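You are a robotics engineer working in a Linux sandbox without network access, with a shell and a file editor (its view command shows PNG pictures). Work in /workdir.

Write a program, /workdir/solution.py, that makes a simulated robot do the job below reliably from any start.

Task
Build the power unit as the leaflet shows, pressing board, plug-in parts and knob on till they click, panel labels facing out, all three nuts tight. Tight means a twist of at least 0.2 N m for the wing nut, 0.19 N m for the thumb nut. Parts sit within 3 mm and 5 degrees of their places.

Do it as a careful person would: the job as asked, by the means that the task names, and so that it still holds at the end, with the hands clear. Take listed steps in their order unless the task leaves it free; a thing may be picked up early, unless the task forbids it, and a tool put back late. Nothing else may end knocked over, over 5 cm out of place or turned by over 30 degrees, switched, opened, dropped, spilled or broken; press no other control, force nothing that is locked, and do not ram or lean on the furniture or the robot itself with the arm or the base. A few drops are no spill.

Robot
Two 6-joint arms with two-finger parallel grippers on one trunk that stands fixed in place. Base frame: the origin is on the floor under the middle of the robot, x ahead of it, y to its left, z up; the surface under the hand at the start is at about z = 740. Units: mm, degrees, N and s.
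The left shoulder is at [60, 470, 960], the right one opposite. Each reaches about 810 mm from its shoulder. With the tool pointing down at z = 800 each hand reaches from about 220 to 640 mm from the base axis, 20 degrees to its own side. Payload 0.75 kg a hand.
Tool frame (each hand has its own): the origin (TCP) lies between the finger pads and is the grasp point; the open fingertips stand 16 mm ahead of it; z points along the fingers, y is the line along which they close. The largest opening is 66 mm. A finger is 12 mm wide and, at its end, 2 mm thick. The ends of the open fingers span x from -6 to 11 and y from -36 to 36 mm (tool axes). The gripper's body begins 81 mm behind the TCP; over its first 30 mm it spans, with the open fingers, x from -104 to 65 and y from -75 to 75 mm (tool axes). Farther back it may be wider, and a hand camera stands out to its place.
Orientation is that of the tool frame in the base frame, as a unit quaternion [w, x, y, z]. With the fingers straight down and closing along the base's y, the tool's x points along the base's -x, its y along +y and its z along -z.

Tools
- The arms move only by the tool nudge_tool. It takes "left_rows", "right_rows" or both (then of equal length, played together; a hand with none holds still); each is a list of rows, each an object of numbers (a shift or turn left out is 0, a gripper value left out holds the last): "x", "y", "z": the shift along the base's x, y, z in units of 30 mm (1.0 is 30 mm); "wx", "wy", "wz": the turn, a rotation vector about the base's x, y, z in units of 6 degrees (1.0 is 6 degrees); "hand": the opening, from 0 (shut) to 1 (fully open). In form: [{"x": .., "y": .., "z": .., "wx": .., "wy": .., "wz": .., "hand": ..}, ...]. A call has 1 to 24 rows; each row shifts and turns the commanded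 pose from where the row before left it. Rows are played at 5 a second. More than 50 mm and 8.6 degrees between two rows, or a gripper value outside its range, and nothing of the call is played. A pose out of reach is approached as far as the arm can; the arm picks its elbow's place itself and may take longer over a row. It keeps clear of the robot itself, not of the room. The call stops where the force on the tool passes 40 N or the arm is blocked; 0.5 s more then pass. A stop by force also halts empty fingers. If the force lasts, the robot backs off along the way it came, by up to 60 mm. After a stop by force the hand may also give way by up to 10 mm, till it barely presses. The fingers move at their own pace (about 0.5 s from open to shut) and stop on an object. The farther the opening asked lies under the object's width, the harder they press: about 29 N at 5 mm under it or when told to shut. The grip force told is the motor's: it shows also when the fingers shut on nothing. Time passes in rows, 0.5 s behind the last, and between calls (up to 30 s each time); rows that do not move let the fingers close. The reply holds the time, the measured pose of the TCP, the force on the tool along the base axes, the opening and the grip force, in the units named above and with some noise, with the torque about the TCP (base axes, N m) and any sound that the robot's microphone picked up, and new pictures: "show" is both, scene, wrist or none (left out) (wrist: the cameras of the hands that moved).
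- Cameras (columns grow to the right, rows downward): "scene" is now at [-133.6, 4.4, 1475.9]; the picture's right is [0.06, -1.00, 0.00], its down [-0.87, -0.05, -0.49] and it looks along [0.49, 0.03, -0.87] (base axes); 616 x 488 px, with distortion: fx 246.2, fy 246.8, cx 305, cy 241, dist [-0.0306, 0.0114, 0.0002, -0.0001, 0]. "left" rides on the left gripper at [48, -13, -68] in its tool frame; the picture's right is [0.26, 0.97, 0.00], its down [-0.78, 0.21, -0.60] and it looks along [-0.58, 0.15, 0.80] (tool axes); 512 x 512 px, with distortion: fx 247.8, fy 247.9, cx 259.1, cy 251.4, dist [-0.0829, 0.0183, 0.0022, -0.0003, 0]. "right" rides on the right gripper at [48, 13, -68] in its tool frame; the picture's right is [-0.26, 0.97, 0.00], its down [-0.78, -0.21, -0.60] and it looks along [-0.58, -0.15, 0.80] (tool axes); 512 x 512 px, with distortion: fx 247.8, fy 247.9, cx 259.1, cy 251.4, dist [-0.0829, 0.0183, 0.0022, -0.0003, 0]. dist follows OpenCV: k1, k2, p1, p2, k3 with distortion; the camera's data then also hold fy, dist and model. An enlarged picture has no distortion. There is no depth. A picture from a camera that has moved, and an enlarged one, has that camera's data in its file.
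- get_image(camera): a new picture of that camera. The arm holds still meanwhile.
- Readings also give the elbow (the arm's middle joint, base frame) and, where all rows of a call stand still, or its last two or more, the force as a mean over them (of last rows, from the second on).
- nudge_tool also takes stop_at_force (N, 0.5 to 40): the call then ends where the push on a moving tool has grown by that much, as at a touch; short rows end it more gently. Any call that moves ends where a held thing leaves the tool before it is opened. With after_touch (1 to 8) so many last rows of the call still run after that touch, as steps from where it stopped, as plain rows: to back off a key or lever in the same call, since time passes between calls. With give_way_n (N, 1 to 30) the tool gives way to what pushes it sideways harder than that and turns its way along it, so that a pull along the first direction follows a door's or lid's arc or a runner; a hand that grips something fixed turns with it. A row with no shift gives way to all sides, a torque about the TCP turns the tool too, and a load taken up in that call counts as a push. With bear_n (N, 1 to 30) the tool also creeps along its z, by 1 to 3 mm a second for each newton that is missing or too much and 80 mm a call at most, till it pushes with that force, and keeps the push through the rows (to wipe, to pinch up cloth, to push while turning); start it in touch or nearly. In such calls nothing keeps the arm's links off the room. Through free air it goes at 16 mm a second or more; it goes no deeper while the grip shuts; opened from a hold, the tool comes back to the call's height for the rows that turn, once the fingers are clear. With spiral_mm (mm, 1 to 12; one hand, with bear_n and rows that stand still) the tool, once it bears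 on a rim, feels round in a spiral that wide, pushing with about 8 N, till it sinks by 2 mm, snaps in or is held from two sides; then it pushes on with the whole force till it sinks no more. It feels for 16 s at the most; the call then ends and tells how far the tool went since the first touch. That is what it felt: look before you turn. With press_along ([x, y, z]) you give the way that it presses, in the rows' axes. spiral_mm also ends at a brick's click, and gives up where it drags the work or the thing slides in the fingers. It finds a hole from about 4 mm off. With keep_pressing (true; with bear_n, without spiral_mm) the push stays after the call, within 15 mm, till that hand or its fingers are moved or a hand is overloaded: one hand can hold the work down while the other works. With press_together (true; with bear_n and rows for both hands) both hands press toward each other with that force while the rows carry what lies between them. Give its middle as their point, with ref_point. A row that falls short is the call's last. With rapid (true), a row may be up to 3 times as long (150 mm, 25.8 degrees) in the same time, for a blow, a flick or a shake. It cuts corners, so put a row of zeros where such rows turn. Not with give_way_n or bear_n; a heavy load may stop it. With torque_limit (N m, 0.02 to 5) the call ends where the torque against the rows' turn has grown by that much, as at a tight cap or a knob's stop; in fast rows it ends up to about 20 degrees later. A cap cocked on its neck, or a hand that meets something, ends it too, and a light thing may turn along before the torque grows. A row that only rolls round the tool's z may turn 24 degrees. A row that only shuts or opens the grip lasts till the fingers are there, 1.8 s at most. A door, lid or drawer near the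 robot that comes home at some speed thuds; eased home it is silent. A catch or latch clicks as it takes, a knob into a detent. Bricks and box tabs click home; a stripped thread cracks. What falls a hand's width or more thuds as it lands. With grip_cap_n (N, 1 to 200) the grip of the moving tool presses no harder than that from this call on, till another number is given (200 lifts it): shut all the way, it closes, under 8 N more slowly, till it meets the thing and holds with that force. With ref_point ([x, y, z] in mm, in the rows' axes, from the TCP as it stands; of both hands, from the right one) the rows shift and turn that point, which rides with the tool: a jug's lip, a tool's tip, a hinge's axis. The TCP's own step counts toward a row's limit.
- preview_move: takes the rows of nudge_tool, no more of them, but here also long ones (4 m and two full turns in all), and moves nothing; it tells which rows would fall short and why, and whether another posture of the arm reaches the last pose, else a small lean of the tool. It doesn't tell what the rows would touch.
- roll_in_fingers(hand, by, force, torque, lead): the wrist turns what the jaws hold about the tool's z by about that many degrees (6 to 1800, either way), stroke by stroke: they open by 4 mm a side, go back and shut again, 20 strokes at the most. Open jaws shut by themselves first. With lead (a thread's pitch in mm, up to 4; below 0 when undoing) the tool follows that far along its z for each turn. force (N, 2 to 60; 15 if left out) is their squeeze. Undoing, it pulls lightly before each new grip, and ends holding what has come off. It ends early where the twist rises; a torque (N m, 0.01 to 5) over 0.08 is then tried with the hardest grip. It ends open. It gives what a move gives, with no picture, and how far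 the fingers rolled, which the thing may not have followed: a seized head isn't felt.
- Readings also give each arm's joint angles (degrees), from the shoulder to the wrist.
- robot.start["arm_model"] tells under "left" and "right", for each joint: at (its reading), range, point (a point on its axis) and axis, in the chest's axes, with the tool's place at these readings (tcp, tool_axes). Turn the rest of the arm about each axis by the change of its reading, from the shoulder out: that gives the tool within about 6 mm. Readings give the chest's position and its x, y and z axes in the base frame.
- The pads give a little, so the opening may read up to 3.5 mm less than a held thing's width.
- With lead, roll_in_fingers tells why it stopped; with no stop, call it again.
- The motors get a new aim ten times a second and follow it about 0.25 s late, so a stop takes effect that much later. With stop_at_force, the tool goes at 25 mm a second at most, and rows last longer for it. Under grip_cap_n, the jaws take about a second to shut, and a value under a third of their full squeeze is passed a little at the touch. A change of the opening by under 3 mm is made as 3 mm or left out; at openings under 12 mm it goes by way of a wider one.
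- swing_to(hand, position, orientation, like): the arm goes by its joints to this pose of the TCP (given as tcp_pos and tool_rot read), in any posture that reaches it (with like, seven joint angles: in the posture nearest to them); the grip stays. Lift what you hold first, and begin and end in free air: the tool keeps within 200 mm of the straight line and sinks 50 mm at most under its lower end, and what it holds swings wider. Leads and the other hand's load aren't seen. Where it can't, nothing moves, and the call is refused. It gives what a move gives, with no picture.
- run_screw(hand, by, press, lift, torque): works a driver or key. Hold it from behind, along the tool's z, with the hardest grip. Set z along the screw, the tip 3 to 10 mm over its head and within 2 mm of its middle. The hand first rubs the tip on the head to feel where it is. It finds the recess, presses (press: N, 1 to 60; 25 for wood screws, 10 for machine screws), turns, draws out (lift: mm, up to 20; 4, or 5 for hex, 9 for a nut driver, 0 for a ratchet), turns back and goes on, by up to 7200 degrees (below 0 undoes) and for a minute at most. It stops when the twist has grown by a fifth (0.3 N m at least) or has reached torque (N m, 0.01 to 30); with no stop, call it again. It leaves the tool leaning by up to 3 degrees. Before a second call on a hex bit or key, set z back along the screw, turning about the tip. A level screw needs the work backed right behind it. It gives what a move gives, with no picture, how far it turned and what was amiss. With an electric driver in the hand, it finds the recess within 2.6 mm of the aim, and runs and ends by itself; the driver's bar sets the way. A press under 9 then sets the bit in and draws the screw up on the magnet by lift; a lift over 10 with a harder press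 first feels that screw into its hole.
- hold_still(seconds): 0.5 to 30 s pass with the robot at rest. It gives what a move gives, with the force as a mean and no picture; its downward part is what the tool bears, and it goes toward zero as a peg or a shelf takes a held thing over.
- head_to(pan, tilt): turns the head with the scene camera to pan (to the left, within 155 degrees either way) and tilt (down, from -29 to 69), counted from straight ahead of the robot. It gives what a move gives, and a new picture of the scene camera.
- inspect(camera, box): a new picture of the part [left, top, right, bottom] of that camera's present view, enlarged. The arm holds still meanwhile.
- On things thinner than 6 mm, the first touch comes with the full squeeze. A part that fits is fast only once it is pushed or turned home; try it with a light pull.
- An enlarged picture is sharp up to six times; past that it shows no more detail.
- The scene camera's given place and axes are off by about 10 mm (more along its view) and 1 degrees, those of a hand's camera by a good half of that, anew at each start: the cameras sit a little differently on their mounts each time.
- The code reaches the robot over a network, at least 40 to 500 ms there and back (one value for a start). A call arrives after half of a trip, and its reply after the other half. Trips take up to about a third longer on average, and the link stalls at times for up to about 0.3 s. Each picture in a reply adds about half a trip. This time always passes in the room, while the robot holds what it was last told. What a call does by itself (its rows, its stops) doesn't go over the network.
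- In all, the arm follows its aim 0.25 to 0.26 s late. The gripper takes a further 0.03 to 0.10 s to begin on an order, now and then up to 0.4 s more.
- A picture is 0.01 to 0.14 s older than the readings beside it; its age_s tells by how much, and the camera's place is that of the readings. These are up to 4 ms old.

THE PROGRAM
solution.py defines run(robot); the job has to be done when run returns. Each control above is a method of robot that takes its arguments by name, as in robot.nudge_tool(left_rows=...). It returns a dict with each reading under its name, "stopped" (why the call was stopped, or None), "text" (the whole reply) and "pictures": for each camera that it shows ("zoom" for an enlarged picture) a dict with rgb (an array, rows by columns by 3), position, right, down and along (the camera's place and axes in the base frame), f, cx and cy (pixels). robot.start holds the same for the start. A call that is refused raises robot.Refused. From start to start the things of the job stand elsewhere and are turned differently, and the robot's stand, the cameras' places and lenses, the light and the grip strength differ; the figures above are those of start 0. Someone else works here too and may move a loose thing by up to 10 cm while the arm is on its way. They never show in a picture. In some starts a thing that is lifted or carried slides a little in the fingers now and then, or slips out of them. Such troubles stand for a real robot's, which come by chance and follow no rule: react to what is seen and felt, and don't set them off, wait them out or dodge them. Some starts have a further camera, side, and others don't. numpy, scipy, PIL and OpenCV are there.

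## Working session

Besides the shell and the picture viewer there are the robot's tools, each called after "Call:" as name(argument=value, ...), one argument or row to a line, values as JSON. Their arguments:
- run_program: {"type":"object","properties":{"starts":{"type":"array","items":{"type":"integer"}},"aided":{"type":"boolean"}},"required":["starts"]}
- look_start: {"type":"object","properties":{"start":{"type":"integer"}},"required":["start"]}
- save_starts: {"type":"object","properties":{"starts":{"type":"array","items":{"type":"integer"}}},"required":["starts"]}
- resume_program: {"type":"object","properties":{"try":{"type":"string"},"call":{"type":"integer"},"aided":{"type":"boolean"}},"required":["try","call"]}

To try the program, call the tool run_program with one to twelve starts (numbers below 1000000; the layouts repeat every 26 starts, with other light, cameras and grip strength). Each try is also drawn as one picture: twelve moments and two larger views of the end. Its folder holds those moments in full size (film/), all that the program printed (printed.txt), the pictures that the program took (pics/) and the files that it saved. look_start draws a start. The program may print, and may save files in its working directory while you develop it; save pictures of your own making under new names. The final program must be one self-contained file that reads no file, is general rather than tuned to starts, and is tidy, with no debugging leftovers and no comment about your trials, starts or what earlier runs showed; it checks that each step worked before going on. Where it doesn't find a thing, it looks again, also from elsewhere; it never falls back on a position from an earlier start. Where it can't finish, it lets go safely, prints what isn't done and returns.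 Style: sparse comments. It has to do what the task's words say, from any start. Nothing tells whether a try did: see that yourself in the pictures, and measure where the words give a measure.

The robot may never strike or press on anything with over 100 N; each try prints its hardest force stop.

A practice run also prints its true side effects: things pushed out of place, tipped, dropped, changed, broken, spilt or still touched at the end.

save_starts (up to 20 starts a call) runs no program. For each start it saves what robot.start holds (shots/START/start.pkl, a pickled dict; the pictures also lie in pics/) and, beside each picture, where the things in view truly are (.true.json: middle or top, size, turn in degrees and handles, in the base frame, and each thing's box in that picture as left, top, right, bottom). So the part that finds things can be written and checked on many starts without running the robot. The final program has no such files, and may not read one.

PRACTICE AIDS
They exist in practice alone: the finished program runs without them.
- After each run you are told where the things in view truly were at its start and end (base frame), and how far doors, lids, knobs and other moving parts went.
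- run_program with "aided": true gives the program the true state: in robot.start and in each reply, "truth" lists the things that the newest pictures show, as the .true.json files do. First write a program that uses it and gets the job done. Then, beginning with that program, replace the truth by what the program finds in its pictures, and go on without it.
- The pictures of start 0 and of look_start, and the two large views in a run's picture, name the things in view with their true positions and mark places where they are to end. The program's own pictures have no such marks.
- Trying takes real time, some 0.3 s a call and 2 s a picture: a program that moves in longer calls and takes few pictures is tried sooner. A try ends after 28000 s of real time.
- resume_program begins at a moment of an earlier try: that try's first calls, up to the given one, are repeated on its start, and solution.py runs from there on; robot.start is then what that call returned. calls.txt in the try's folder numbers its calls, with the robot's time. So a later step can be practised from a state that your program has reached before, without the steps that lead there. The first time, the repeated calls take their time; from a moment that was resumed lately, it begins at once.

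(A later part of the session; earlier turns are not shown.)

```bash
cd /workdir && ls src dev runs && wc -l src/*
```

```text
dev:
F.pkl
F2.pkl
K18.pkl
K4.pkl
K8.pkl
KB18.pkl
KB4.pkl
KB8.pkl
Pboard.pkl
Pch.pkl
Pch2.pkl
Pch3.pkl
Plid.pkl
S18.pkl
S18b.pkl
__pycache__
c1.py
c2.py
env.py
f1.py
f2.py
k1.py
k10.py
k11.py
k2.py
k3.py
k4.py
k5.py
k6.py
k7.py
k8.py
k9.py
kin0.py
l1.py
m1.py
m2.py
m3.py
m4.py
s1.py
s2.py
s3.py
s4.py
s5.py
t1.py
vis.py

runs:
003_start0
004_start0
005_start0
006_start0
006_start18
006_start26
007_start0
008_start18
009_start18
010_start18
010_start4
010_start8
011_start18
012_start18
012_start4
013_start18

src:
a_geom.py
b_shape.py
c_parts.py
d_vision.py
e_arm.py
   88 src/a_geom.py
  121 src/b_shape.py
  146 src/c_parts.py
  203 src/d_vision.py
   96 src/e_arm.py
  654 total
```

```bash
cd /workdir && cat src/a_geom.py src/b_shape.py src/c_parts.py
```

```text
"""Builds the power unit of the leaflet, guided by the hand cameras. Units: mm, N, radians."""
import os

os.environ.setdefault("OPENBLAS_NUM_THREADS", "1")

import cv2
import numpy as np
from scipy.spatial.transform import Rotation

cv2.setNumThreads(1)

DEG = np.pi / 180
BENCH = 740.0
UP = np.array([0.0, 0.0, 1.0])
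norm = np.linalg.norm


# ---------------------------------------------------------------- poses (4 x 4 matrices)

def shift(x, y=None, z=None):
    T = np.eye(4)
    T[:3, 3] = x if y is None else (x, y, z)
    return T


def turn(vector):
    T = np.eye(4)
    T[:3, :3] = cv2.Rodrigues(np.array(vector, float))[0]
    return T


def rx(a):
    return turn((a, 0, 0))


def ry(a):
    return turn((0, a, 0))


def rz(a):
    return turn((0, 0, a))


def inv(T):
    out = np.eye(4)
    out[:3, :3] = T[:3, :3].T
    out[:3, 3] = -T[:3, 3] @ T[:3, :3]
    return out


def apply(T, points):
    return np.asarray(points, float) @ T[:3, :3].T + T[:3, 3]


def rotvec(T):
    return cv2.Rodrigues(np.ascontiguousarray(T[:3, :3]))[0].ravel()


def moved(T, d):
    """T shifted by d[:3] and turned about its own origin by d[3:], both in the outer axes."""
    out = turn(d[3:]) @ T
    out[:3, 3] = T[:3, 3] + d[:3]
    return out


def offset(A, B):
    """The d for which moved(A, d) is B."""
    return np.r_[B[:3, 3] - A[:3, 3], rotvec(B[:3, :3] @ A[:3, :3].T)]


def about(point, T):
    return shift(point) @ T @ shift(-np.asarray(point, float))


def heading(v):
    return np.arctan2(v[1], v[0])


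def wrap(a):
    return (a + np.pi) % (2 * np.pi) - np.pi


def unit(v):
    return v / (norm(v, axis=-1, keepdims=True) + 1e-12)


def skew(v):
    return np.array([[0, -v[2], v[1]], [v[2], 0, -v[0]], [-v[1], v[0], 0]])


# ---------------------------------------------------------------- shapes made of convex solids

PALETTE = dict(
    bench=(110, 140, 170), black=(42, 42, 44), white=(205, 203, 195), metal=(170, 170, 170),
    grey=(122, 124, 124), teal=(45, 110, 125), pcb=(40, 100, 50), cream=(200, 190, 165),
    pink=(210, 125, 145), yellow=(215, 180, 35), copper=(150, 75, 25), navy=(35, 52, 135),
    red=(220, 45, 35), green=(50, 160, 80), orange=(235, 120, 30), brass=(165, 135, 50),
    ink=(65, 65, 65), finger=(40, 40, 40), gold=(190, 150, 60))
COLOUR = {name: i for i, name in enumerate(PALETTE)}
OPPONENT = np.array([[0.4, 0.4, 0.2], [1.3, -1.3, 0], [0.65, 0.65, -1.3]], np.float32) / 255
LOOKS = np.array(list(PALETTE.values()), np.float32) @ OPPONENT.T


class Solid:
    """A convex solid between two polygons. Only its edges named in `use` are looked for:
    b(ottom), t(op), s(ide)."""

    def __init__(self, bottom, top, colour, use="bts"):
        self.bottom, self.top = np.array(bottom, float), np.array(top, float)
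        self.colour, self.use = colour, use

    def at(self, T):
        return Solid(apply(T, self.bottom), apply(T, self.top), self.colour, self.use)


def prism(outline, z0, z1, colour, use="bts", top=None):
    low, high = np.array(outline, float), np.array(outline if top is None else top, float)
    return Solid(np.c_[low, np.full(len(low), z0)], np.c_[high, np.full(len(low), z1)], colour, use)


def rect(w, d, x=0.0, y=0.0):
    return np.array([(-w, -d), (w, -d), (w, d), (-w, d)]) / 2 + (x, y)


def circle(r, x=0.0, y=0.0):
    n = 32 if r > 17 else 24 if r > 5.2 else 14
    a = np.arange(n) * 2 * np.pi / n
    return np.c_[np.cos(a), np.sin(a)] * r * (1 + 3.3 / n ** 2) + (x, y)


def keyed(w, d, cut):
    a, b = w / 2, d / 2
    return [(-a, -b), (a, -b), (a, b - cut), (a - cut, b), (-a, b)]


def block(x0, x1, y0, y1, z0, z1, colour, use="bts"):
    return prism([(x0, y0), (x1, y0), (x1, y1), (x0, y1)], z0, z1, colour, use)


class Shape:
    def __init__(self, solids):
        self.solids = solids
        planes, first, colours, edges, balls = [], [], [], [], []
        for s in solids:
            lo, hi, n, k = s.bottom, s.top, len(s.bottom), len(colours)
            lo2, hi2 = np.roll(lo, -1, 0), np.roll(hi, -1, 0)
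            normals = unit(np.vstack([np.cross(hi2 - lo, hi - lo2),
                                      np.cross(lo, lo2).sum(0), np.cross(hi, hi2).sum(0)]))
            through = np.vstack([(lo + lo2 + hi + hi2) / 4, lo.mean(0), hi.mean(0)])
            middle = through[-2:].mean(0)
            normals *= np.sign(((through - middle) * normals).sum(1))[:, None]
            planes.append(np.c_[normals, -(normals * through).sum(1)])
            first.append(k)
            colours += [COLOUR[s.colour]] * (n + 2)
            balls.append(np.r_[middle, norm(np.vstack([lo, hi]) - middle, axis=1).max()])
            for i in range(n):
                if "b" in s.use:
                    edges.append((*lo[i], *lo2[i], k + i, k + n, 0))
                if "t" in s.use:
                    edges.append((*hi[i], *hi2[i], k + i, k + n + 1, 0))
                if "s" in s.use:
                    edges.append((*lo[i], *hi[i], k + i, k + (i - 1) % n, n > 10))
        self.planes = np.vstack(planes)
        self.first = np.r_[first, len(colours)]
        self.colours, self.balls = np.array(colours), np.array(balls)
        edges = np.array(edges).reshape(-1, 9)
        self.a, self.b = edges[:, :3], edges[:, 3:6]
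        self.faces, self.smooth = edges[:, 6:8].astype(int), edges[:, 8] > 0
        self.corners = np.vstack([np.vstack([s.bottom, s.top]) for s in solids])
        self.low, self.high = self.corners.min(0), self.corners.max(0)
        self.middle = (self.low + self.high) / 2
        self.radius = norm(self.corners - self.middle, axis=1).max()

    def cast(self, origin, rays):
        """Distance along each unit ray to the shape, and the face that it meets."""
        depth, face = np.full(len(rays), np.inf), np.zeros(len(rays), int)
        to = self.balls[:, :3] - origin
        near = (to * to).sum(1)[:, None] - (to @ rays.T) ** 2 < self.balls[:, 3:] ** 2
        height = self.planes[:, :3] @ origin + self.planes[:, 3]
        for s in np.flatnonzero(near.any(1)):
            i, own = np.flatnonzero(near[s]), slice(self.first[s], self.first[s + 1])
            slope = rays[i] @ self.planes[own, :3].T + 1e-12
            t = -height[own] / slope
            entering = np.where(slope < 0, t, -np.inf)
            enter = entering.max(1)
            hit = (enter < np.where(slope > 0, t, np.inf).min(1)) & (enter > 0) & (enter < depth[i])
            depth[i[hit]], face[i[hit]] = enter[hit], entering[hit].argmax(1) + own.start
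        return depth, face

    def distance(self, points):
        """A lower bound of each point's distance from the shape; negative inside."""
        height = points @ self.planes[:, :3].T + self.planes[:, 3]
        return np.maximum.reduceat(height, self.first[:-1], axis=1).min(1)


def cast(bodies, origin, rays):
    """Depth, colour, normal and body index where the rays meet the (shape, pose) bodies."""
    depth, colour = np.full(len(rays), np.inf), np.zeros(len(rays), int)
    normal, who = np.tile(UP, (len(rays), 1)), np.full(len(rays), -1)
    for k, (shape, T) in enumerate(bodies):
        to = apply(T, shape.middle) - origin
        i = np.flatnonzero(to @ to - (rays @ to) ** 2 < shape.radius ** 2)
        if len(i):
            d, face = shape.cast(apply(inv(T), origin), rays[i] @ T[:3, :3])
            hit = d < depth[i]
            i, face = i[hit], face[hit]
            depth[i], colour[i], who[i] = d[hit], shape.colours[face], k
            normal[i] = shape.planes[face, :3] @ T[:3, :3].T
    return depth, colour, normal, who


# ---------------------------------------------------------------- the parts
# Each stands on z = 0 as it sits in the unit: x along the unit, -y its front, keyed corner at +x +y.

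def rod(r, z0, z1, colour, use="bts", x=0.0, y=0.0, r_top=None):
    outline = circle(r)
    return prism(outline + (x, y), z0, z1, colour, use, outline * (r_top or r) / r + (x, y))


def spot(outline, z, colour):
    return prism(outline, z, z + 0.05, colour, "t")


def socket(x, y, w, d, z0, z1, colour, cut=0.0):
    a, b = w / 2 + 0.45, d / 2 + 0.45
    section = [(0, z0), (2.55, z0), (2.55, z1), (1.2, z1), (0, z1 - 1.2)]
    mitres = [[(s * (a + out), t * (b + out), z) for out, z in section]
              for s, t in ((1, 1), (-1, 1), (-1, -1), (1, -1))]
    walls = [Solid(mitres[i - 1], mitres[i], colour, "s") for i in range(4)]
    if cut:
        walls.append(prism([(a, b), (a - cut, b), (a, b - cut)], z0, z1 - 1.2, colour))
    return [s.at(shift(x, y, 0)) for s in walls]


def plug(w, d, cut, colour):
    tabs = [block(s * (w / 2 + 0.05), s * (w / 2 - 8), -2, 2, -0.05, 3, "metal") for s in (-1, 1)]
    return [prism(keyed(w, d, cut), 0, 7, colour), *tabs]


def chassis_solids():
    side = [block(120, 132, -73.5, 73.5, 0, 67.9, "teal"), block(125, 132, -82, 82, 0, 67.9, "teal"),
            block(120, 125, 76.5, 82, 0, 67.9, "teal", "bs"), block(120, 125, -82, -76.5, 0, 67.9, "teal", "bs"),
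            rod(3, 68, 81.5, "white", "bs", 126), rod(3, 81.5, 83, "white", "ts", 126, 0, 2)]
    posts = [(-28, 56), (-28, -56), (108, 56), (40, 0), (24, 57), (108, -57)]
    return [block(-124, 124, -81.8, 81.8, 0, 6, "grey"), block(38.3, 101.6, -109.8, -81, 0, 6, "grey"),
            *side, *[s.at(rz(np.pi)) for s in side],
            rod(3, 6, 44, "metal", "", -80, 34), rod(3, 44, 57.5, "metal", "s", -80, 34),
            rod(3, 57.5, 59, "metal", "ts", -80, 34, 2),
            *[rod(4.5, 6, 10.85, "white", "bts", x, y) for x, y in posts],
            *[rod(2.6, 11, 20, "white", "", x, y, 1.5) for x, y in posts[4:]],
            *socket(-80, -40, 15, 50, 6, 22, "black"), *socket(70, -98, 40, 14, 6, 12, "green", 4)]


def board_solids():
    coil = np.array([(-5, -11), (5, -11), (7, -9), (7, 9), (5, 11), (-5, 11), (-7, 9), (-7, -9)])
    solids = [prism(rect(150, 124), 0, 2, "pcb"), spot(rect(44, 24, 34, 40), 2.2, "pink"),
              prism(rect(22, 12, -4.7, 2), 2, 24, "black"), prism(coil + (-4.7, 2), 4, 19.3, "yellow"),
              *socket(-50, 40, 26, 26, 2, 8, "cream", 5), *socket(-50, 2, 26, 26, 2, 8, "cream", 5),
              *socket(-48, -38, 32, 28, 2, 8, "cream", 5), *socket(-6, -42, 22, 30, 2, 8, "cream", 5),
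              *socket(34, 40, 50, 30, 2, 8, "cream")]
    for y in (-8, -40):
        for s in (-1, 1):
            solids += [prism(rect(9, 14, 43 + s * 19.5, y), 2, 7, "metal", "t"),
                       prism(rect(2.4, 12, 43 + s * 27.2, y), 2, 14.6, "cream"),
                       *[prism(rect(9, 1.6, 43 + s * 19.5, y + t * 7.6), 2, 21, "metal", "",
                               rect(9, 1.6, 43 + s * 19.5, y + t * 9.4)) for t in (-1, 1)]]
    return solids


def lid_solids():
    return [prism(rect(268, 164), 0, 2, "white"),
            *[spot(rect(3.3, 36, x, 50), 2.1, "ink") for x in range(-100, 101, 10)],
            *[spot(circle(3.7, x), 2, "metal") for x in (-126, 126)],
            block(-51, 51, -5.5, 5.5, 19.5, 24.5, "black"),
            *[prism(rect(11, 11, x), 2, 19.5, "black") for x in (-45, 45)],
            rod(7, 2, 4, "metal", "", 70, -48), rod(3, 4, 16, "metal", "", 70, -48)]


def capacitor_solids():
    return [*plug(26, 26, 5, "black"), rod(11.7, 7, 42, "navy", "bs"), rod(11.7, 42, 43, "navy", r_top=10.7),
            spot(circle(9.4), 43.2, "metal"), block(-3.1, 3.1, 10, 12, 7, 41.5, "white")]


def relay_solids():
    return [*plug(22, 30, 5, "black"), prism(rect(19.9, 27.8), 7, 31.3, "red", "bs"),
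            prism(rect(19.9, 27.8), 31.3, 32.3, "red", top=rect(18, 26))]


def terminal_solids():
    places = (-15, -5, 5, 15)
    return [*plug(40, 14, 4, "green"), prism(rect(39.8, 13.7), 7.6, 23.2, "green", "bs"),
            prism(rect(39.8, 13.7), 23.2, 24.2, "green", top=rect(38, 12)),
            *[spot(circle(2.7, x), 24.5, "white") for x in places],
            *[spot(rect(6, 6.5, x, 14.5), 6.9, "ink").at(rx(90 * DEG)) for x in places]]


def wing_nut_solids():
    wing = prism([(6.3, 1), (17, 5.1), (17, 14), (10.1, 14), (6.3, 9)], -1.9, 1.9, "metal")
    return [rod(7.1, 0, 9, "metal"), spot(circle(3.35), 9, "grey"),
            wing.at(rx(90 * DEG)), wing.at(rz(np.pi) @ rx(90 * DEG))]


def fuse_solids():
    along_z = [rod(7, -15.6, 15.6, "white", "s"), rod(7.15, 15.6, 25.5, "metal"), rod(7.15, -25.5, -15.6, "metal")]
    return [s.at(shift(0, 0, 7.1) @ ry(90 * DEG)) for s in along_z]


SHAPES = {name: Shape(solids) for name, solids in {
    "chassis": chassis_solids(),
    "board": board_solids(),
    "lid": lid_solids(),
    "seat": [rod(27, 0, 3, "white"), rod(9.9, 3, 15, "white"), spot(circle(3.4), 15, "grey")],
    "transformer": [rod(24, 0, 3, "copper", "", r_top=26.6), rod(26.6, 3, 7.5, "copper", "s"),
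                    rod(27, 7.5, 22.5, "yellow"), rod(26.6, 22.5, 26.6, "copper", "s"),
                    rod(26.6, 26.6, 28.4, "copper", r_top=24), spot(circle(11.6), 28.4, "black")],
    "disc": [rod(23, 0, 9, "black"), spot(circle(3.4), 9, "ink")],
    "wing nut": wing_nut_solids(),
    "choke": [*plug(32, 28, 5, "black"), rod(12.6, 7, 20.5, "yellow"), spot(circle(5.7), 20.5, "copper")],
    "capacitor": capacitor_solids(),
    "heat sink": [prism(rect(50, 30), 0, 32, "black")],
    "relay": relay_solids(),
    "fuse": fuse_solids(),
    "terminal block": terminal_solids(),
    "fan": [prism(rect(15, 50), 0, 50, "black"), spot(rect(8, 16, -25), 7.5, "white").at(ry(90 * DEG))],
    "front panel": [prism(rect(248, 2), 0, 61, "white")],
    "rear panel": [prism(rect(248, 2), 0, 61, "black")],
    "knob": [rod(12, 0, 16, "orange", "bs"), rod(12, 16, 17, "orange", r_top=11)],
    "thumb nut": [rod(12, 0, 10, "brass"), spot(circle(3.3), 10, "black")],
}.items()}


def finger_solids(side):
    """A finger in tool axes when shut: a triangular frame whose tip alone touches a held thing."""
    def slab(outline, use, thick=1.65, taper=0.377):
        x, z = np.array(outline, float).T
        return Solid(np.c_[x, side * (0.04 + 0.101 * (TIP - z)), z],
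                     np.c_[x, side * (thick + taper * (TIP - z)), z], "finger", use)

    def rail(x, slope):
        return lambda z: (x + slope * (TIP - z), z)

    A, a, b, B = rail(-1.28, -0.364), rail(8.02, -0.35), rail(-0.55, 0.18), rail(8.68, 0.218)
    return [slab([A(TIP), B(TIP), B(-0.2), A(-0.2)], "bts"),
            slab([A(-0.2), a(-0.2), a(-26), A(-26)], "bt"), slab([b(-0.2), B(-0.2), B(-26), b(-26)], "bt"),
            slab([A(-26), a(-26), a(-52), A(-52)], "b"), slab([b(-26), B(-26), B(-38), b(-40)], ""),
            slab([b(-40), B(-36), (29, -46), (30.5, -54), (21, -59), (20, -49)], "", 9, 0.28),
            slab([A(-52), (21, -55), (21, -75), (-24, -75)], "", 21, 0.1)]


TIP = 16.0
FINGERS = {side: Shape(finger_solids(side)) for side in (-1, 1)}


def finger_bodies(tool, width):
    return [(shape, tool @ shift(0, side * width / 2, 0)) for side, shape in FINGERS.items()]
```

```bash
cd /workdir && cat src/d_vision.py src/e_arm.py dev/env.py dev/vis.py
```

```text
# ---------------------------------------------------------------- fitting shapes to pictures

def contrast(brightness):
    return 0.6 * (brightness + 0.03) ** -0.4


class View:
    """An undistorted picture with the pose of its camera."""

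    def __init__(self, picture, pose=None):
        self.rgb, self.f = np.ascontiguousarray(picture["rgb"], np.uint8), float(picture["f"])
        self.c = np.array([picture["cx"], picture["cy"]], float) - 0.5
        if picture.get("dist") is not None:
            K = np.array([[self.f, 0, self.c[0]], [0, self.f, self.c[1]], [0, 0, 1]])
            self.rgb = cv2.undistort(self.rgb, K, np.array(picture["dist"], float))
        self.read = shift(picture["position"])
        axes = np.array([picture["right"], picture["down"], picture["along"]]).T
        self.read[:3, :3] = Rotation.from_matrix(axes).as_matrix()
        self.pose = self.read if pose is None else pose
        self.size = np.array(self.rgb.shape[1::-1])
        self.blurred = {}

    def features(self, sigma):
        if sigma not in self.blurred:
            self.blurred[sigma] = cv2.GaussianBlur(cv2.transform(np.float32(self.rgb), OPPONENT), (0, 0), sigma)
        return self.blurred[sigma]

    def project(self, points):
        p = apply(inv(self.pose), points)
        return p[..., :2] / np.maximum(p[..., 2:], 1.0) * self.f + self.c

    def rays(self, pixels):
        xy = (np.asarray(pixels, float) - self.c) / self.f
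        return unit(np.concatenate([xy, np.ones_like(xy[..., :1])], -1)) @ self.pose[:3, :3].T

    def on_plane(self, pixels, z):
        rays, eye = self.rays(pixels), self.pose[:3, 3]
        return eye + rays * (z - eye[2]) / np.minimum(rays[..., 2:], -1e-3)

    def inside(self, pixels, margin=4):
        return ((pixels > margin) & (pixels < self.size - 1 - margin)).all(-1)

    def scale(self, point):
        """Pixels per mm at that point."""
        return self.f / max(apply(inv(self.pose), point)[2], 20.0)

    def sample(self, pixels, sigma):
        p = pixels.astype(np.float32)
        return cv2.remap(self.features(sigma), p[..., 0], p[..., 1], cv2.INTER_LINEAR,
                         borderMode=cv2.BORDER_REPLICATE)


class Outline:
    """Points on the edges of a posed shape that a view should show, with the step in colour at each."""

    def __init__(self, view, shape, T, others=(), count=900):
        self.view, self.points = view, np.zeros((0, 3))
        eye = view.pose[:3, 3]
        front = (shape.planes[:, :3] @ apply(inv(T), eye) + shape.planes[:, 3] > 0)[shape.faces].sum(1)
        edge = np.flatnonzero((front == 1) | (front == 2) & ~shape.smooth)
        a, b = shape.a[edge], shape.b[edge]
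        ends = np.r_[0, np.cumsum(norm(b - a, axis=1))]
        along = np.interp((np.arange(6000) + 0.5) * ends[-1] / 6000, ends, np.arange(len(ends)))
        e = along.astype(int)
        points, tangents = a[e] + (b - a)[e] * (along - e)[:, None], unit(b - a)[e]
        pixels = view.project(apply(T, points))
        run = view.project(apply(T, points + 0.1 * tangents)) - pixels
        length = np.cumsum(norm(run, axis=1) * ends[-1] / 600 * view.inside(pixels))
        i = np.flatnonzero(np.diff(length // max(length[-1] / count, 2.5), prepend=0) > 0)
        n, pixels, run = len(i), pixels[i], unit(run[i])
        across = np.c_[-run[:, 1], run[:, 0]]
        rays = view.rays(np.vstack([pixels - 1.2 * across, pixels + 1.2 * across, pixels]))
        depth, colour, normal, who = cast([(shape, T), *others], eye, rays)
        reach = norm(apply(T, points[i]) - eye, axis=1)
        depth, colour, who = depth.reshape(3, n), colour.reshape(3, n), who.reshape(3, n)
        covered = (depth[2] < reach - 0.7) | ((who[:2] > 0) & (depth[:2] < reach - 3)).any(0)
        crease = ((normal[:n] * normal[n:2 * n]).sum(1) < 0.8) | (who[0] != who[1])
        rise = np.where(colour[:2] == COLOUR["finger"], 1, normal[:2 * n, 2].reshape(2, n))
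        look = LOOKS[colour[:2]] * np.interp(rise, (-1, 0, 0.7, 1), (0.4, 0.55, 0.9, 1))[..., None]
        step = (look[1] - look[0]) * contrast(look[..., :1].mean(0))
        keep = ~covered & (crease | (colour[0] != colour[1]))
        signed = (norm(step, axis=1) > 0.13) & ((colour[:2] != COLOUR["metal"]).all(0) | (norm(step, axis=1) > 0.3))
        self.points, self.tangents = points[i][keep], tangents[i][keep]
        self.step, self.signed = unit(step[keep]).astype(np.float32), signed[keep]
        self.weight = np.where(self.signed, 1.0, np.where(colour[0] != colour[1], 0.6, 0.2)[keep])
        self.edge, self.along = edge[e[i]][keep], (along - e)[i][keep]

    def __len__(self):
        return len(self.points)

    def place(self, T):
        """Pixels, normals in the picture and the pixels' motion along them per motion of the pose."""
        view, world = self.view, apply(T, self.points)
        pixels = view.project(world)
        run = unit(view.project(world + 0.1 * self.tangents @ T[:3, :3].T) - pixels)
        across = np.c_[-run[:, 1], run[:, 0]]
        z = np.maximum((world - view.pose[:3, 3]) @ view.pose[:3, 2], 1.0)[:, None]
        pull = np.c_[across * view.f, -(across * (pixels - view.c)).sum(1)] / z @ view.pose[:3, :3].T
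        return pixels, across, np.c_[pull, np.cross(world - T[:3, 3], pull)]

    def response(self, pixels, across, reach, pitch):
        """How much like the expected edge the picture is, 0 to 1, at steps along each normal."""
        steps = np.arange(-reach - 1, reach + 2) * pitch
        line = self.view.sample(pixels[:, None] + steps[None, :, None] * across[:, None], max(0.9, 0.6 * pitch))
        change = (line[:, 2:] - line[:, :-2]) * contrast(line[..., :1].mean(1, keepdims=True))
        size = np.sqrt(np.einsum("ijk,ijk->ij", change, change))
        toward = np.maximum(np.einsum("ijk,ik->ij", change, self.step), 0)
        size = np.where(self.signed[:, None], toward * toward / (size + 1e-6), size)
        return size / (size + np.where(self.signed, 0.06, 0.04)[:, None].astype(np.float32))

    def match(self, T, reach, pitch, spread):
        """Offset of the likeliest edge at each point, its strength, and the motion matrix."""
        pixels, across, J = self.place(T)
        r = self.response(pixels, across, reach + 1, pitch)
        left, mid, right = r[:, :-2], r[:, 1:-1], r[:, 2:]
        steps = np.arange(-reach, reach + 1) * pitch
        rank = np.where((mid >= left) & (mid > right), mid ** 2 * np.exp(-0.5 * (steps / spread) ** 2), 0)
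        i, k = np.arange(len(r)), rank.argmax(1)
        left, mid, right = left[i, k], mid[i, k], right[i, k]
        fine = np.clip(0.5 * (left - right) / (left - 2 * mid + right - 1e-9), -0.5, 0.5)
        strength = np.clip((mid - 0.15) / 0.35, 0, 1) * (rank[i, k] > 0) * self.view.inside(pixels, 2)
        return steps[k] + fine * pitch, strength, J

    def slide(self, T, reach):
        """The shift in the picture, within reach pixels, at which the outline matches best."""
        pitch = 1 if reach < 10 else 2 if reach < 36 else 3 if reach < 66 else 5
        n = int(reach / pitch) + 1
        f = self.view.features(max(0.9, 0.6 * pitch))[::pitch, ::pitch]
        g = np.concatenate([cv2.Sobel(f, -1, 1, 0), cv2.Sobel(f, -1, 0, 1)], 2) / 4 * contrast(f[..., :1])
        g /= np.sqrt(np.einsum("ijk,ijk->ij", g, g))[..., None] + 0.08
        g = np.pad(g, ((n, n + 1), (n, n + 1), (0, 0)))
        pixels, across, _ = self.place(T)
        across, total = across.astype(np.float32), np.zeros((2 * n + 1, 2 * n + 1), np.float32)
        chosen = np.flatnonzero(self.view.inside(pixels, 0))
        chosen = chosen[::len(chosen) // 250 + 1]
        for i, (u, v) in zip(chosen, np.rint(pixels[chosen] / pitch).astype(int)):
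            patch = g[v:v + 2 * n + 1, u:u + 2 * n + 1]
            if self.signed[i]:
                total += np.maximum(patch @ np.outer(across[i], self.step[i]).ravel(), 0) ** 2
            else:
                total += self.weight[i] * (patch[..., 0] * across[i, 0] + patch[..., 3] * across[i, 1]) ** 2
        far = (np.arange(-n, n + 1) / n) ** 2
        total *= 1 - 0.08 * (far[:, None] + far[None])
        v, u = np.unravel_index(total.argmax(), total.shape)
        return (np.array([u, v]) - n) * pitch, total[v, u] / (self.weight[chosen].sum() + 1e-6)


class Fit:
    """A pose found in pictures, with the share of the outline that was seen and its information matrix."""

    def __init__(self, pose, score=0.0, info=None, count=0):
        self.pose, self.score, self.count = pose, score, count
        self.info = np.zeros((6, 6)) if info is None else info


def spread(xy, z, tilt, yaw):
    """Information matrix of a pose known to these mm and degrees."""
    return np.diag(1 / np.array([xy, xy, z, tilt * DEG, tilt * DEG, yaw * DEG]) ** 2)


def fit(views, shape, T, prior, others=(), search=0.0, catch=3.0, count=700, start=None):
    """Pose of the shape near T. The outline is slid up to `search` mm, then drawn to edges within `catch` mm."""
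    views = views if isinstance(views, list) else [views]
    expected, T = T, T if start is None else start

    def outlines():
        found = [Outline(v, shape, T, [*others, *getattr(v, "hand", ())], count) for v in views]
        return [o for o in found if len(o) >= 12]

    lines = outlines()
    if lines and search:
        view = lines[0].view
        middle = apply(T, lines[0].points.mean(0))
        slid = view.project(middle) + lines[0].slide(T, min(search * view.scale(middle), 150))[0]
        ray, eye = view.rays(slid), view.pose[:3, 3]
        pull = prior[:3, :3] @ ray
        T = shift(eye + ray * (pull @ (middle - eye)) / (pull @ ray) - middle) @ T
        lines = outlines()
    if not lines:
        return Fit(expected)
    wide = max(catch * lines[0].view.scale(apply(T, lines[0].points.mean(0))), 3.0)
    drawn_at = T
    for width in [*np.geomspace(wide, 2.5, 3 + int(2 * np.log2(wide / 2.5))), 2.5, 2.5]:
        d = offset(drawn_at, T)
        if norm(d[:3]) + norm(d[3:]) * shape.radius > (4.0 if width > 2.5 else 1.0):
            lines, drawn_at = outlines(), T
            if not lines:
                return Fit(expected)
        pitch = 1 if width < 9 else 2 if width < 20 else 3
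        matches = [o.match(T, int(width / pitch + 1), pitch, 0.7 * width) for o in lines]
        error, strength, J = (np.concatenate(x) for x in zip(*matches))
        weight = np.concatenate([o.weight for o in lines])
        trust = min(1.0, 120.0 * len(lines) / weight.sum()) / (0.25 * width) ** 2
        d, back = np.zeros(6), prior @ offset(T, expected)
        for soft in (0.8, 0.45, 0.3):
            w = trust * weight * strength / (1 + ((error - J @ d) / (soft * width)) ** 2) ** 2
            info = (J * w[:, None]).T @ J
            d = np.linalg.solve(info + prior, J.T @ (w * error) + back)
        T = moved(T, d)
    seen = strength / (1 + ((error - J @ d) / 1.5) ** 4)
    return Fit(T, float(weight @ seen / weight.sum()), info, len(weight))


# ---------------------------------------------------------------- the arms' geometry

SHOULDERS = {"left": np.array([60.0, 470.0, 960.0]), "right": np.array([60.0, -470.0, 960.0])}
AXES = (2, 1, 1, 2, 1, 2)
LINKS = np.array([(0, 0, 0), (59.55, 0, 300), (0, 0, 200), (0, 0, 100), (0, 0, 104.75), (0, 0, 95)])
UPPER_ARM, FOREARM, HAND = norm(LINKS[1]), 300.0, 199.75
CRANK = np.arctan2(LINKS[1, 0], LINKS[1, 2])
LOWEST = np.array([-170, -60, 24, -120, 12, -172]) * DEG
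HIGHEST = np.array([170, 68, 165, 120, 122, 172]) * DEG
WEIGHTS = np.array([0, 7.8, 3.2, 4.1, 1.1, 8.3])
CENTRES = np.array([(0, 0, 0), (21, 0, 226), (0, 0, 106), (0, 7, 51), (-11, 0, 47), (-18, 0, 6)])


def chain(base, q):
    """The frames of the six joints and of the tool."""
    frames, T = [], base
    for axis, angle, link in zip(AXES, q, LINKS):
        frames.append(T @ turn(np.eye(3)[axis] * angle))
        T = frames[-1] @ shift(link)
    return np.array(frames + [T])


def jacobian(frames, point):
    axes = frames[np.arange(6), :3, AXES]
    return np.c_[np.cross(axes, point - frames[:6, :3, 3]), axes].T


def gravity(frames):
    """Torque of the arm's weight on each joint, N mm."""
    return sum(-w * jacobian(frames, apply(frames[i], c))[2] * (np.arange(6) <= i)
               for i, (w, c) in enumerate(zip(WEIGHTS, CENTRES)) if w)


def joints_for(T):
    """Joint angles for tool poses given from the shoulder; out of reach, the elbow is straight."""
    R = T[..., :3, :3]
    x, y, z = np.moveaxis(T[..., :3, 3] - HAND * R[..., 2], -1, 0)
    waist, r = np.arctan2(y, x), np.hypot(x, y)
    bend = np.arccos(np.clip((r * r + z * z - UPPER_ARM ** 2 - FOREARM ** 2) / (2 * UPPER_ARM * FOREARM), -1, 1))
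    lean = np.arctan2(r, z) - np.arctan2(FOREARM * np.sin(bend), UPPER_ARM + FOREARM * np.cos(bend))
    cw, sw = np.cos(waist)[..., None], np.sin(waist)[..., None]
    cp, sp = np.cos(lean + bend)[..., None], np.sin(lean + bend)[..., None]
    out, side = cw * R[..., 0, :] + sw * R[..., 1, :], cw * R[..., 1, :] - sw * R[..., 0, :]
    under, ahead = cp * out - sp * R[..., 2, :], sp * out + cp * R[..., 2, :]
    return np.stack([waist, lean - CRANK, bend + CRANK, np.arctan2(side[..., 2], under[..., 2]),
                     np.arccos(np.clip(ahead[..., 2], -1, 1)), np.arctan2(ahead[..., 1], -ahead[..., 0])], -1)


def slack(q):
    """The angle left to the nearest joint limit."""
    return np.minimum(q - LOWEST, HIGHEST - q).min(-1)


class Kinematics:
    """Where the tool and its camera truly are for given motor angles. The unknown errors are those of
    the shoulder's seat (6), the camera's mount (6), the joints' zeros (6), sag (6) and runout (12)."""

    SPREAD = np.r_[[1.5] * 3, [0.3 * DEG] * 3, [0.3] * 3, [0.15 * DEG] * 3, np.array([1, 1, 1, 3, 3, 3]) * DEG,
                   np.array([0.01, 0.05, 0.05, 0.2, 0.2, 0.5]) * DEG / 1000, [0.25 * DEG] * 12]

    def __init__(self, side, mount):
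        self.shoulder, self.mount, self.errors = shift(SHOULDERS[side]), mount, np.zeros(len(self.SPREAD))

    @property
    def base(self):
        return moved(self.shoulder, self.errors[:6])

    @property
    def eye(self):
        return moved(self.mount, self.errors[6:12])

    def causes(self, q):
        return np.array([np.ones(6), gravity(chain(self.shoulder, q)), np.sin(q), np.cos(q)])

    def bent(self, q):
        return (self.causes(q) * self.errors[12:].reshape(4, 6)).sum(0)

    def tool(self, q):
        return chain(self.base, q + self.bent(q))[-1]

    def rough_joints(self, T):
        return joints_for(inv(self.base) @ T) - self.errors[12:18]

    def joints(self, T):
        q = self.rough_joints(T)
        return q + self.errors[12:18] - self.bent(q)

    def camera(self, q):
        """The camera's pose, and its motion per error."""
        frames = chain(self.base, q + self.bent(q))
        T = frames[-1] @ self.eye
        J, seat = jacobian(frames, T[:3, 3]), np.eye(6)
        seat[:3, 3:] = -skew(T[:3, 3] - frames[0, :3, 3])
        return T, np.hstack([seat, np.kron(np.eye(2), frames[-1, :3, :3]), *[J * c for c in self.causes(q)]])
import glob,pickle,json,sys,time
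for _f in sorted(glob.glob('/workdir/src/*.py')): exec(compile(open(_f).read(),_f,'exec'))
sys.path.insert(0,'/workdir/dev')
from vis import stitch,save,grid,bright
np.set_printoptions(precision=2,suppress=True,linewidth=200)
def draw(view,bodies,others=(),im=None,k=1,g=.7,col=None):
    if im is None: im=cv2.resize(bright(view.rgb,g),None,fx=k,fy=k,interpolation=cv2.INTER_CUBIC)
    for i,(s,T) in enumerate(bodies):
        if len(s.a)==0: continue
        o=Outline(view,s,T,[b for j,b in enumerate(bodies) if j!=i]+list(others),2500)
        if not len(o): continue
        for p,sg in zip(o.place(T)[0],o.signed):
            cv2.circle(im,tuple(int(x) for x in ((p+.5)*k-.5)*16),10,col or ((255,0,0) if sg else (255,0,255)),-1,cv2.LINE_AA,4)
    return im
def lab(im,t):
    im=np.ascontiguousarray(im);cv2.putText(im,str(t),(3,16),0,.55,(0,0,0),4);cv2.putText(im,str(t),(3,16),0,.55,(255,255,0),1);return im
def ortho(views,poses,x0,x1,y0,y1,z,k=6,step=10,g=.8):
    Y,X=np.mgrid[y1:y0:-1/k,x0:x1:1/k];ims=[]
    for v,T in zip(views,poses):
        uv=v.project(apply(T,np.stack([X,Y,X*0+z],-1))).astype(np.float32)
        im=cv2.remap(v.rgb,uv[...,0],uv[...,1],cv2.INTER_CUBIC).astype(np.float32);im[~v.inside(uv)]=np.nan;ims.append(im)
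    im=bright(np.nan_to_num(np.nanmedian(ims,0) if len(ims)>1 else ims[0]),g)
    for x in np.arange(np.ceil(x0/step)*step,x1,step):
        cv2.putText(im,'%g'%x,(int((x-x0)*k)-8,12),0,.4,(255,255,0),1)
        for y in np.arange(np.ceil(y0/step)*step,y1,step):
            cv2.drawMarker(im,(int(round((x-x0)*k)),int(round((y1-y)*k))),(255,0,0),0,5);cv2.putText(im,'%g'%y,(0,int((y1-y)*k)+4),0,.4,(255,255,0),1)
    return im
def tune(make,P,free,views,poses,priors=None,others=None,it=(4,3,2.5,2.5),sig=1.5):
    """fit shape parameters and one pose per view"""
    P=dict(P);poses=list(poses);p0=list(poses);P0=dict(P)
    for width in it:
        sh=make(P);alt=[make({**P,k:P[k]+.01}) for k in free];n=len(free);N=n+6*len(views)
        H=np.zeros((N,N));g=np.zeros(N);sc=[]
        H[:n,:n]=np.eye(n)/sig**2;g[:n]=[(P0[k]-P[k])/sig**2 for k in free]
        for i,(v,T) in enumerate(zip(views,poses)):
            o=Outline(v,sh,T,others[i] if others else getattr(v,'hand',()),2500);s=slice(n+6*i,n+6*i+6)
            pr=spread(30,30,10,10) if priors is None else priors
            H[s,s]+=pr;g[s]+=pr@offset(T,p0[i])
            if len(o)<10: continue
            e,st,J=o.match(T,int(width+1),1,.7*width);A=np.zeros((len(e),N));A[:,s]=J
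            for j,a in enumerate(alt):
                dp=((a.a-sh.a)[o.edge]*(1-o.along[:,None])+(a.b-sh.b)[o.edge]*o.along[:,None])/.01
                A[:,j]=((dp@T[:3,:3].T)*J[:,:3]).sum(1)
            w=o.weight*st/(1+(e/(.5*width))**2)**2*.3
            H+=(A*w[:,None]).T@A;g+=A.T@(w*e);sc.append(o.weight@(st/(1+(e/1.5)**4))/o.weight.sum())
        d=np.linalg.solve(H,g)
        for j,k in enumerate(free): P[k]+=d[j]
        poses=[moved(T,d[n+6*i:n+6*i+6]) for i,T in enumerate(poses)]
    sd=np.sqrt(np.diag(np.linalg.inv(H)))
    print('scores',np.array(sc));print(', '.join(f'{k}={P[k]:.2f}'+('?' if sd[j]>.3 else '') for j,k in enumerate(free)))
    return P,poses
def truth(s):
    T={}
    for t in json.load(open(f'/workdir/shots/{s}/pics/000_scene.true.json'))['things']: T[t['name']+('2' if t['name'] in T else '')]=t
    return T
def readpose(r,h):
    q=r[h+'_tool_rot'];T=shift(r[h+'_tcp_pos']);T[:3,:3]=Rotation.from_quat([*q[1:],q[0]]).as_matrix();return T
import numpy as np,cv2,pickle
def stitch(pics,F=None):
    F=F or np.mean([p['f'] for p in pics])
    x0=min(-p['cx']/p['f'] for p in pics);x1=max((512-p['cx'])/p['f'] for p in pics)
    y0=min(-p['cy']/p['f'] for p in pics);y1=max((512-p['cy'])/p['f'] for p in pics)
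    sz=(int((x1-x0)*F),int((y1-y0)*F));cx,cy=-x0*F,-y0*F
    W=np.zeros((sz[1],sz[0],3),np.uint8)
    for p in pics:
        s=F/p['f'];M=np.array([[s,0,cx-.5-s*(p["cx"]-.5)],[0,s,cy-.5-s*(p["cy"]-.5)]])
        w=cv2.warpAffine(p['rgb'],M,sz);m=cv2.erode(cv2.warpAffine(np.ones(p['rgb'].shape[:2],np.uint8),M,sz,flags=0),np.ones((3,3)))
        W[m>0]=w[m>0]
    o=dict(pics[0]);o.update(rgb=W,f=F,cx=cx,cy=cy);return o
def save(n,im): cv2.imwrite(f'/workdir/pics/{n}.png',np.ascontiguousarray(im[...,::-1]) if im.ndim==3 else im)
def grid(ims,nc,sz=None):
    if sz: ims=[cv2.resize(i,sz,interpolation=cv2.INTER_AREA) for i in ims]
    h=max(i.shape[0] for i in ims);w=max(i.shape[1] for i in ims)
    W=np.zeros((h*((len(ims)+nc-1)//nc),w*nc,3),np.uint8)
    for k,i in enumerate(ims): W[k//nc*h:k//nc*h+i.shape[0],k%nc*w:k%nc*w+i.shape[1]]=i if i.ndim==3 else i[...,None]
    return W
def bright(im,g=.6): return (255*(im/255.)**g).astype(np.uint8)
def project(c,P):
    d=np.asarray(P,float)-c['position'];z=d@c['along'];x=d@c['right']/z;y=d@c['down']/z
    if 'dist' in c:
        k1,k2,p1,p2,_=c['dist'];r=x*x+y*y;g=1+k1*r+k2*r*r
        x,y=x*g+2*p1*x*y+p2*(r+2*x*x),y*g+p1*(r+2*y*y)+2*p2*x*y
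    return np.stack([c['cx']+c['f']*x,c['cy']+c.get('fy',c['f'])*y],-1)
```

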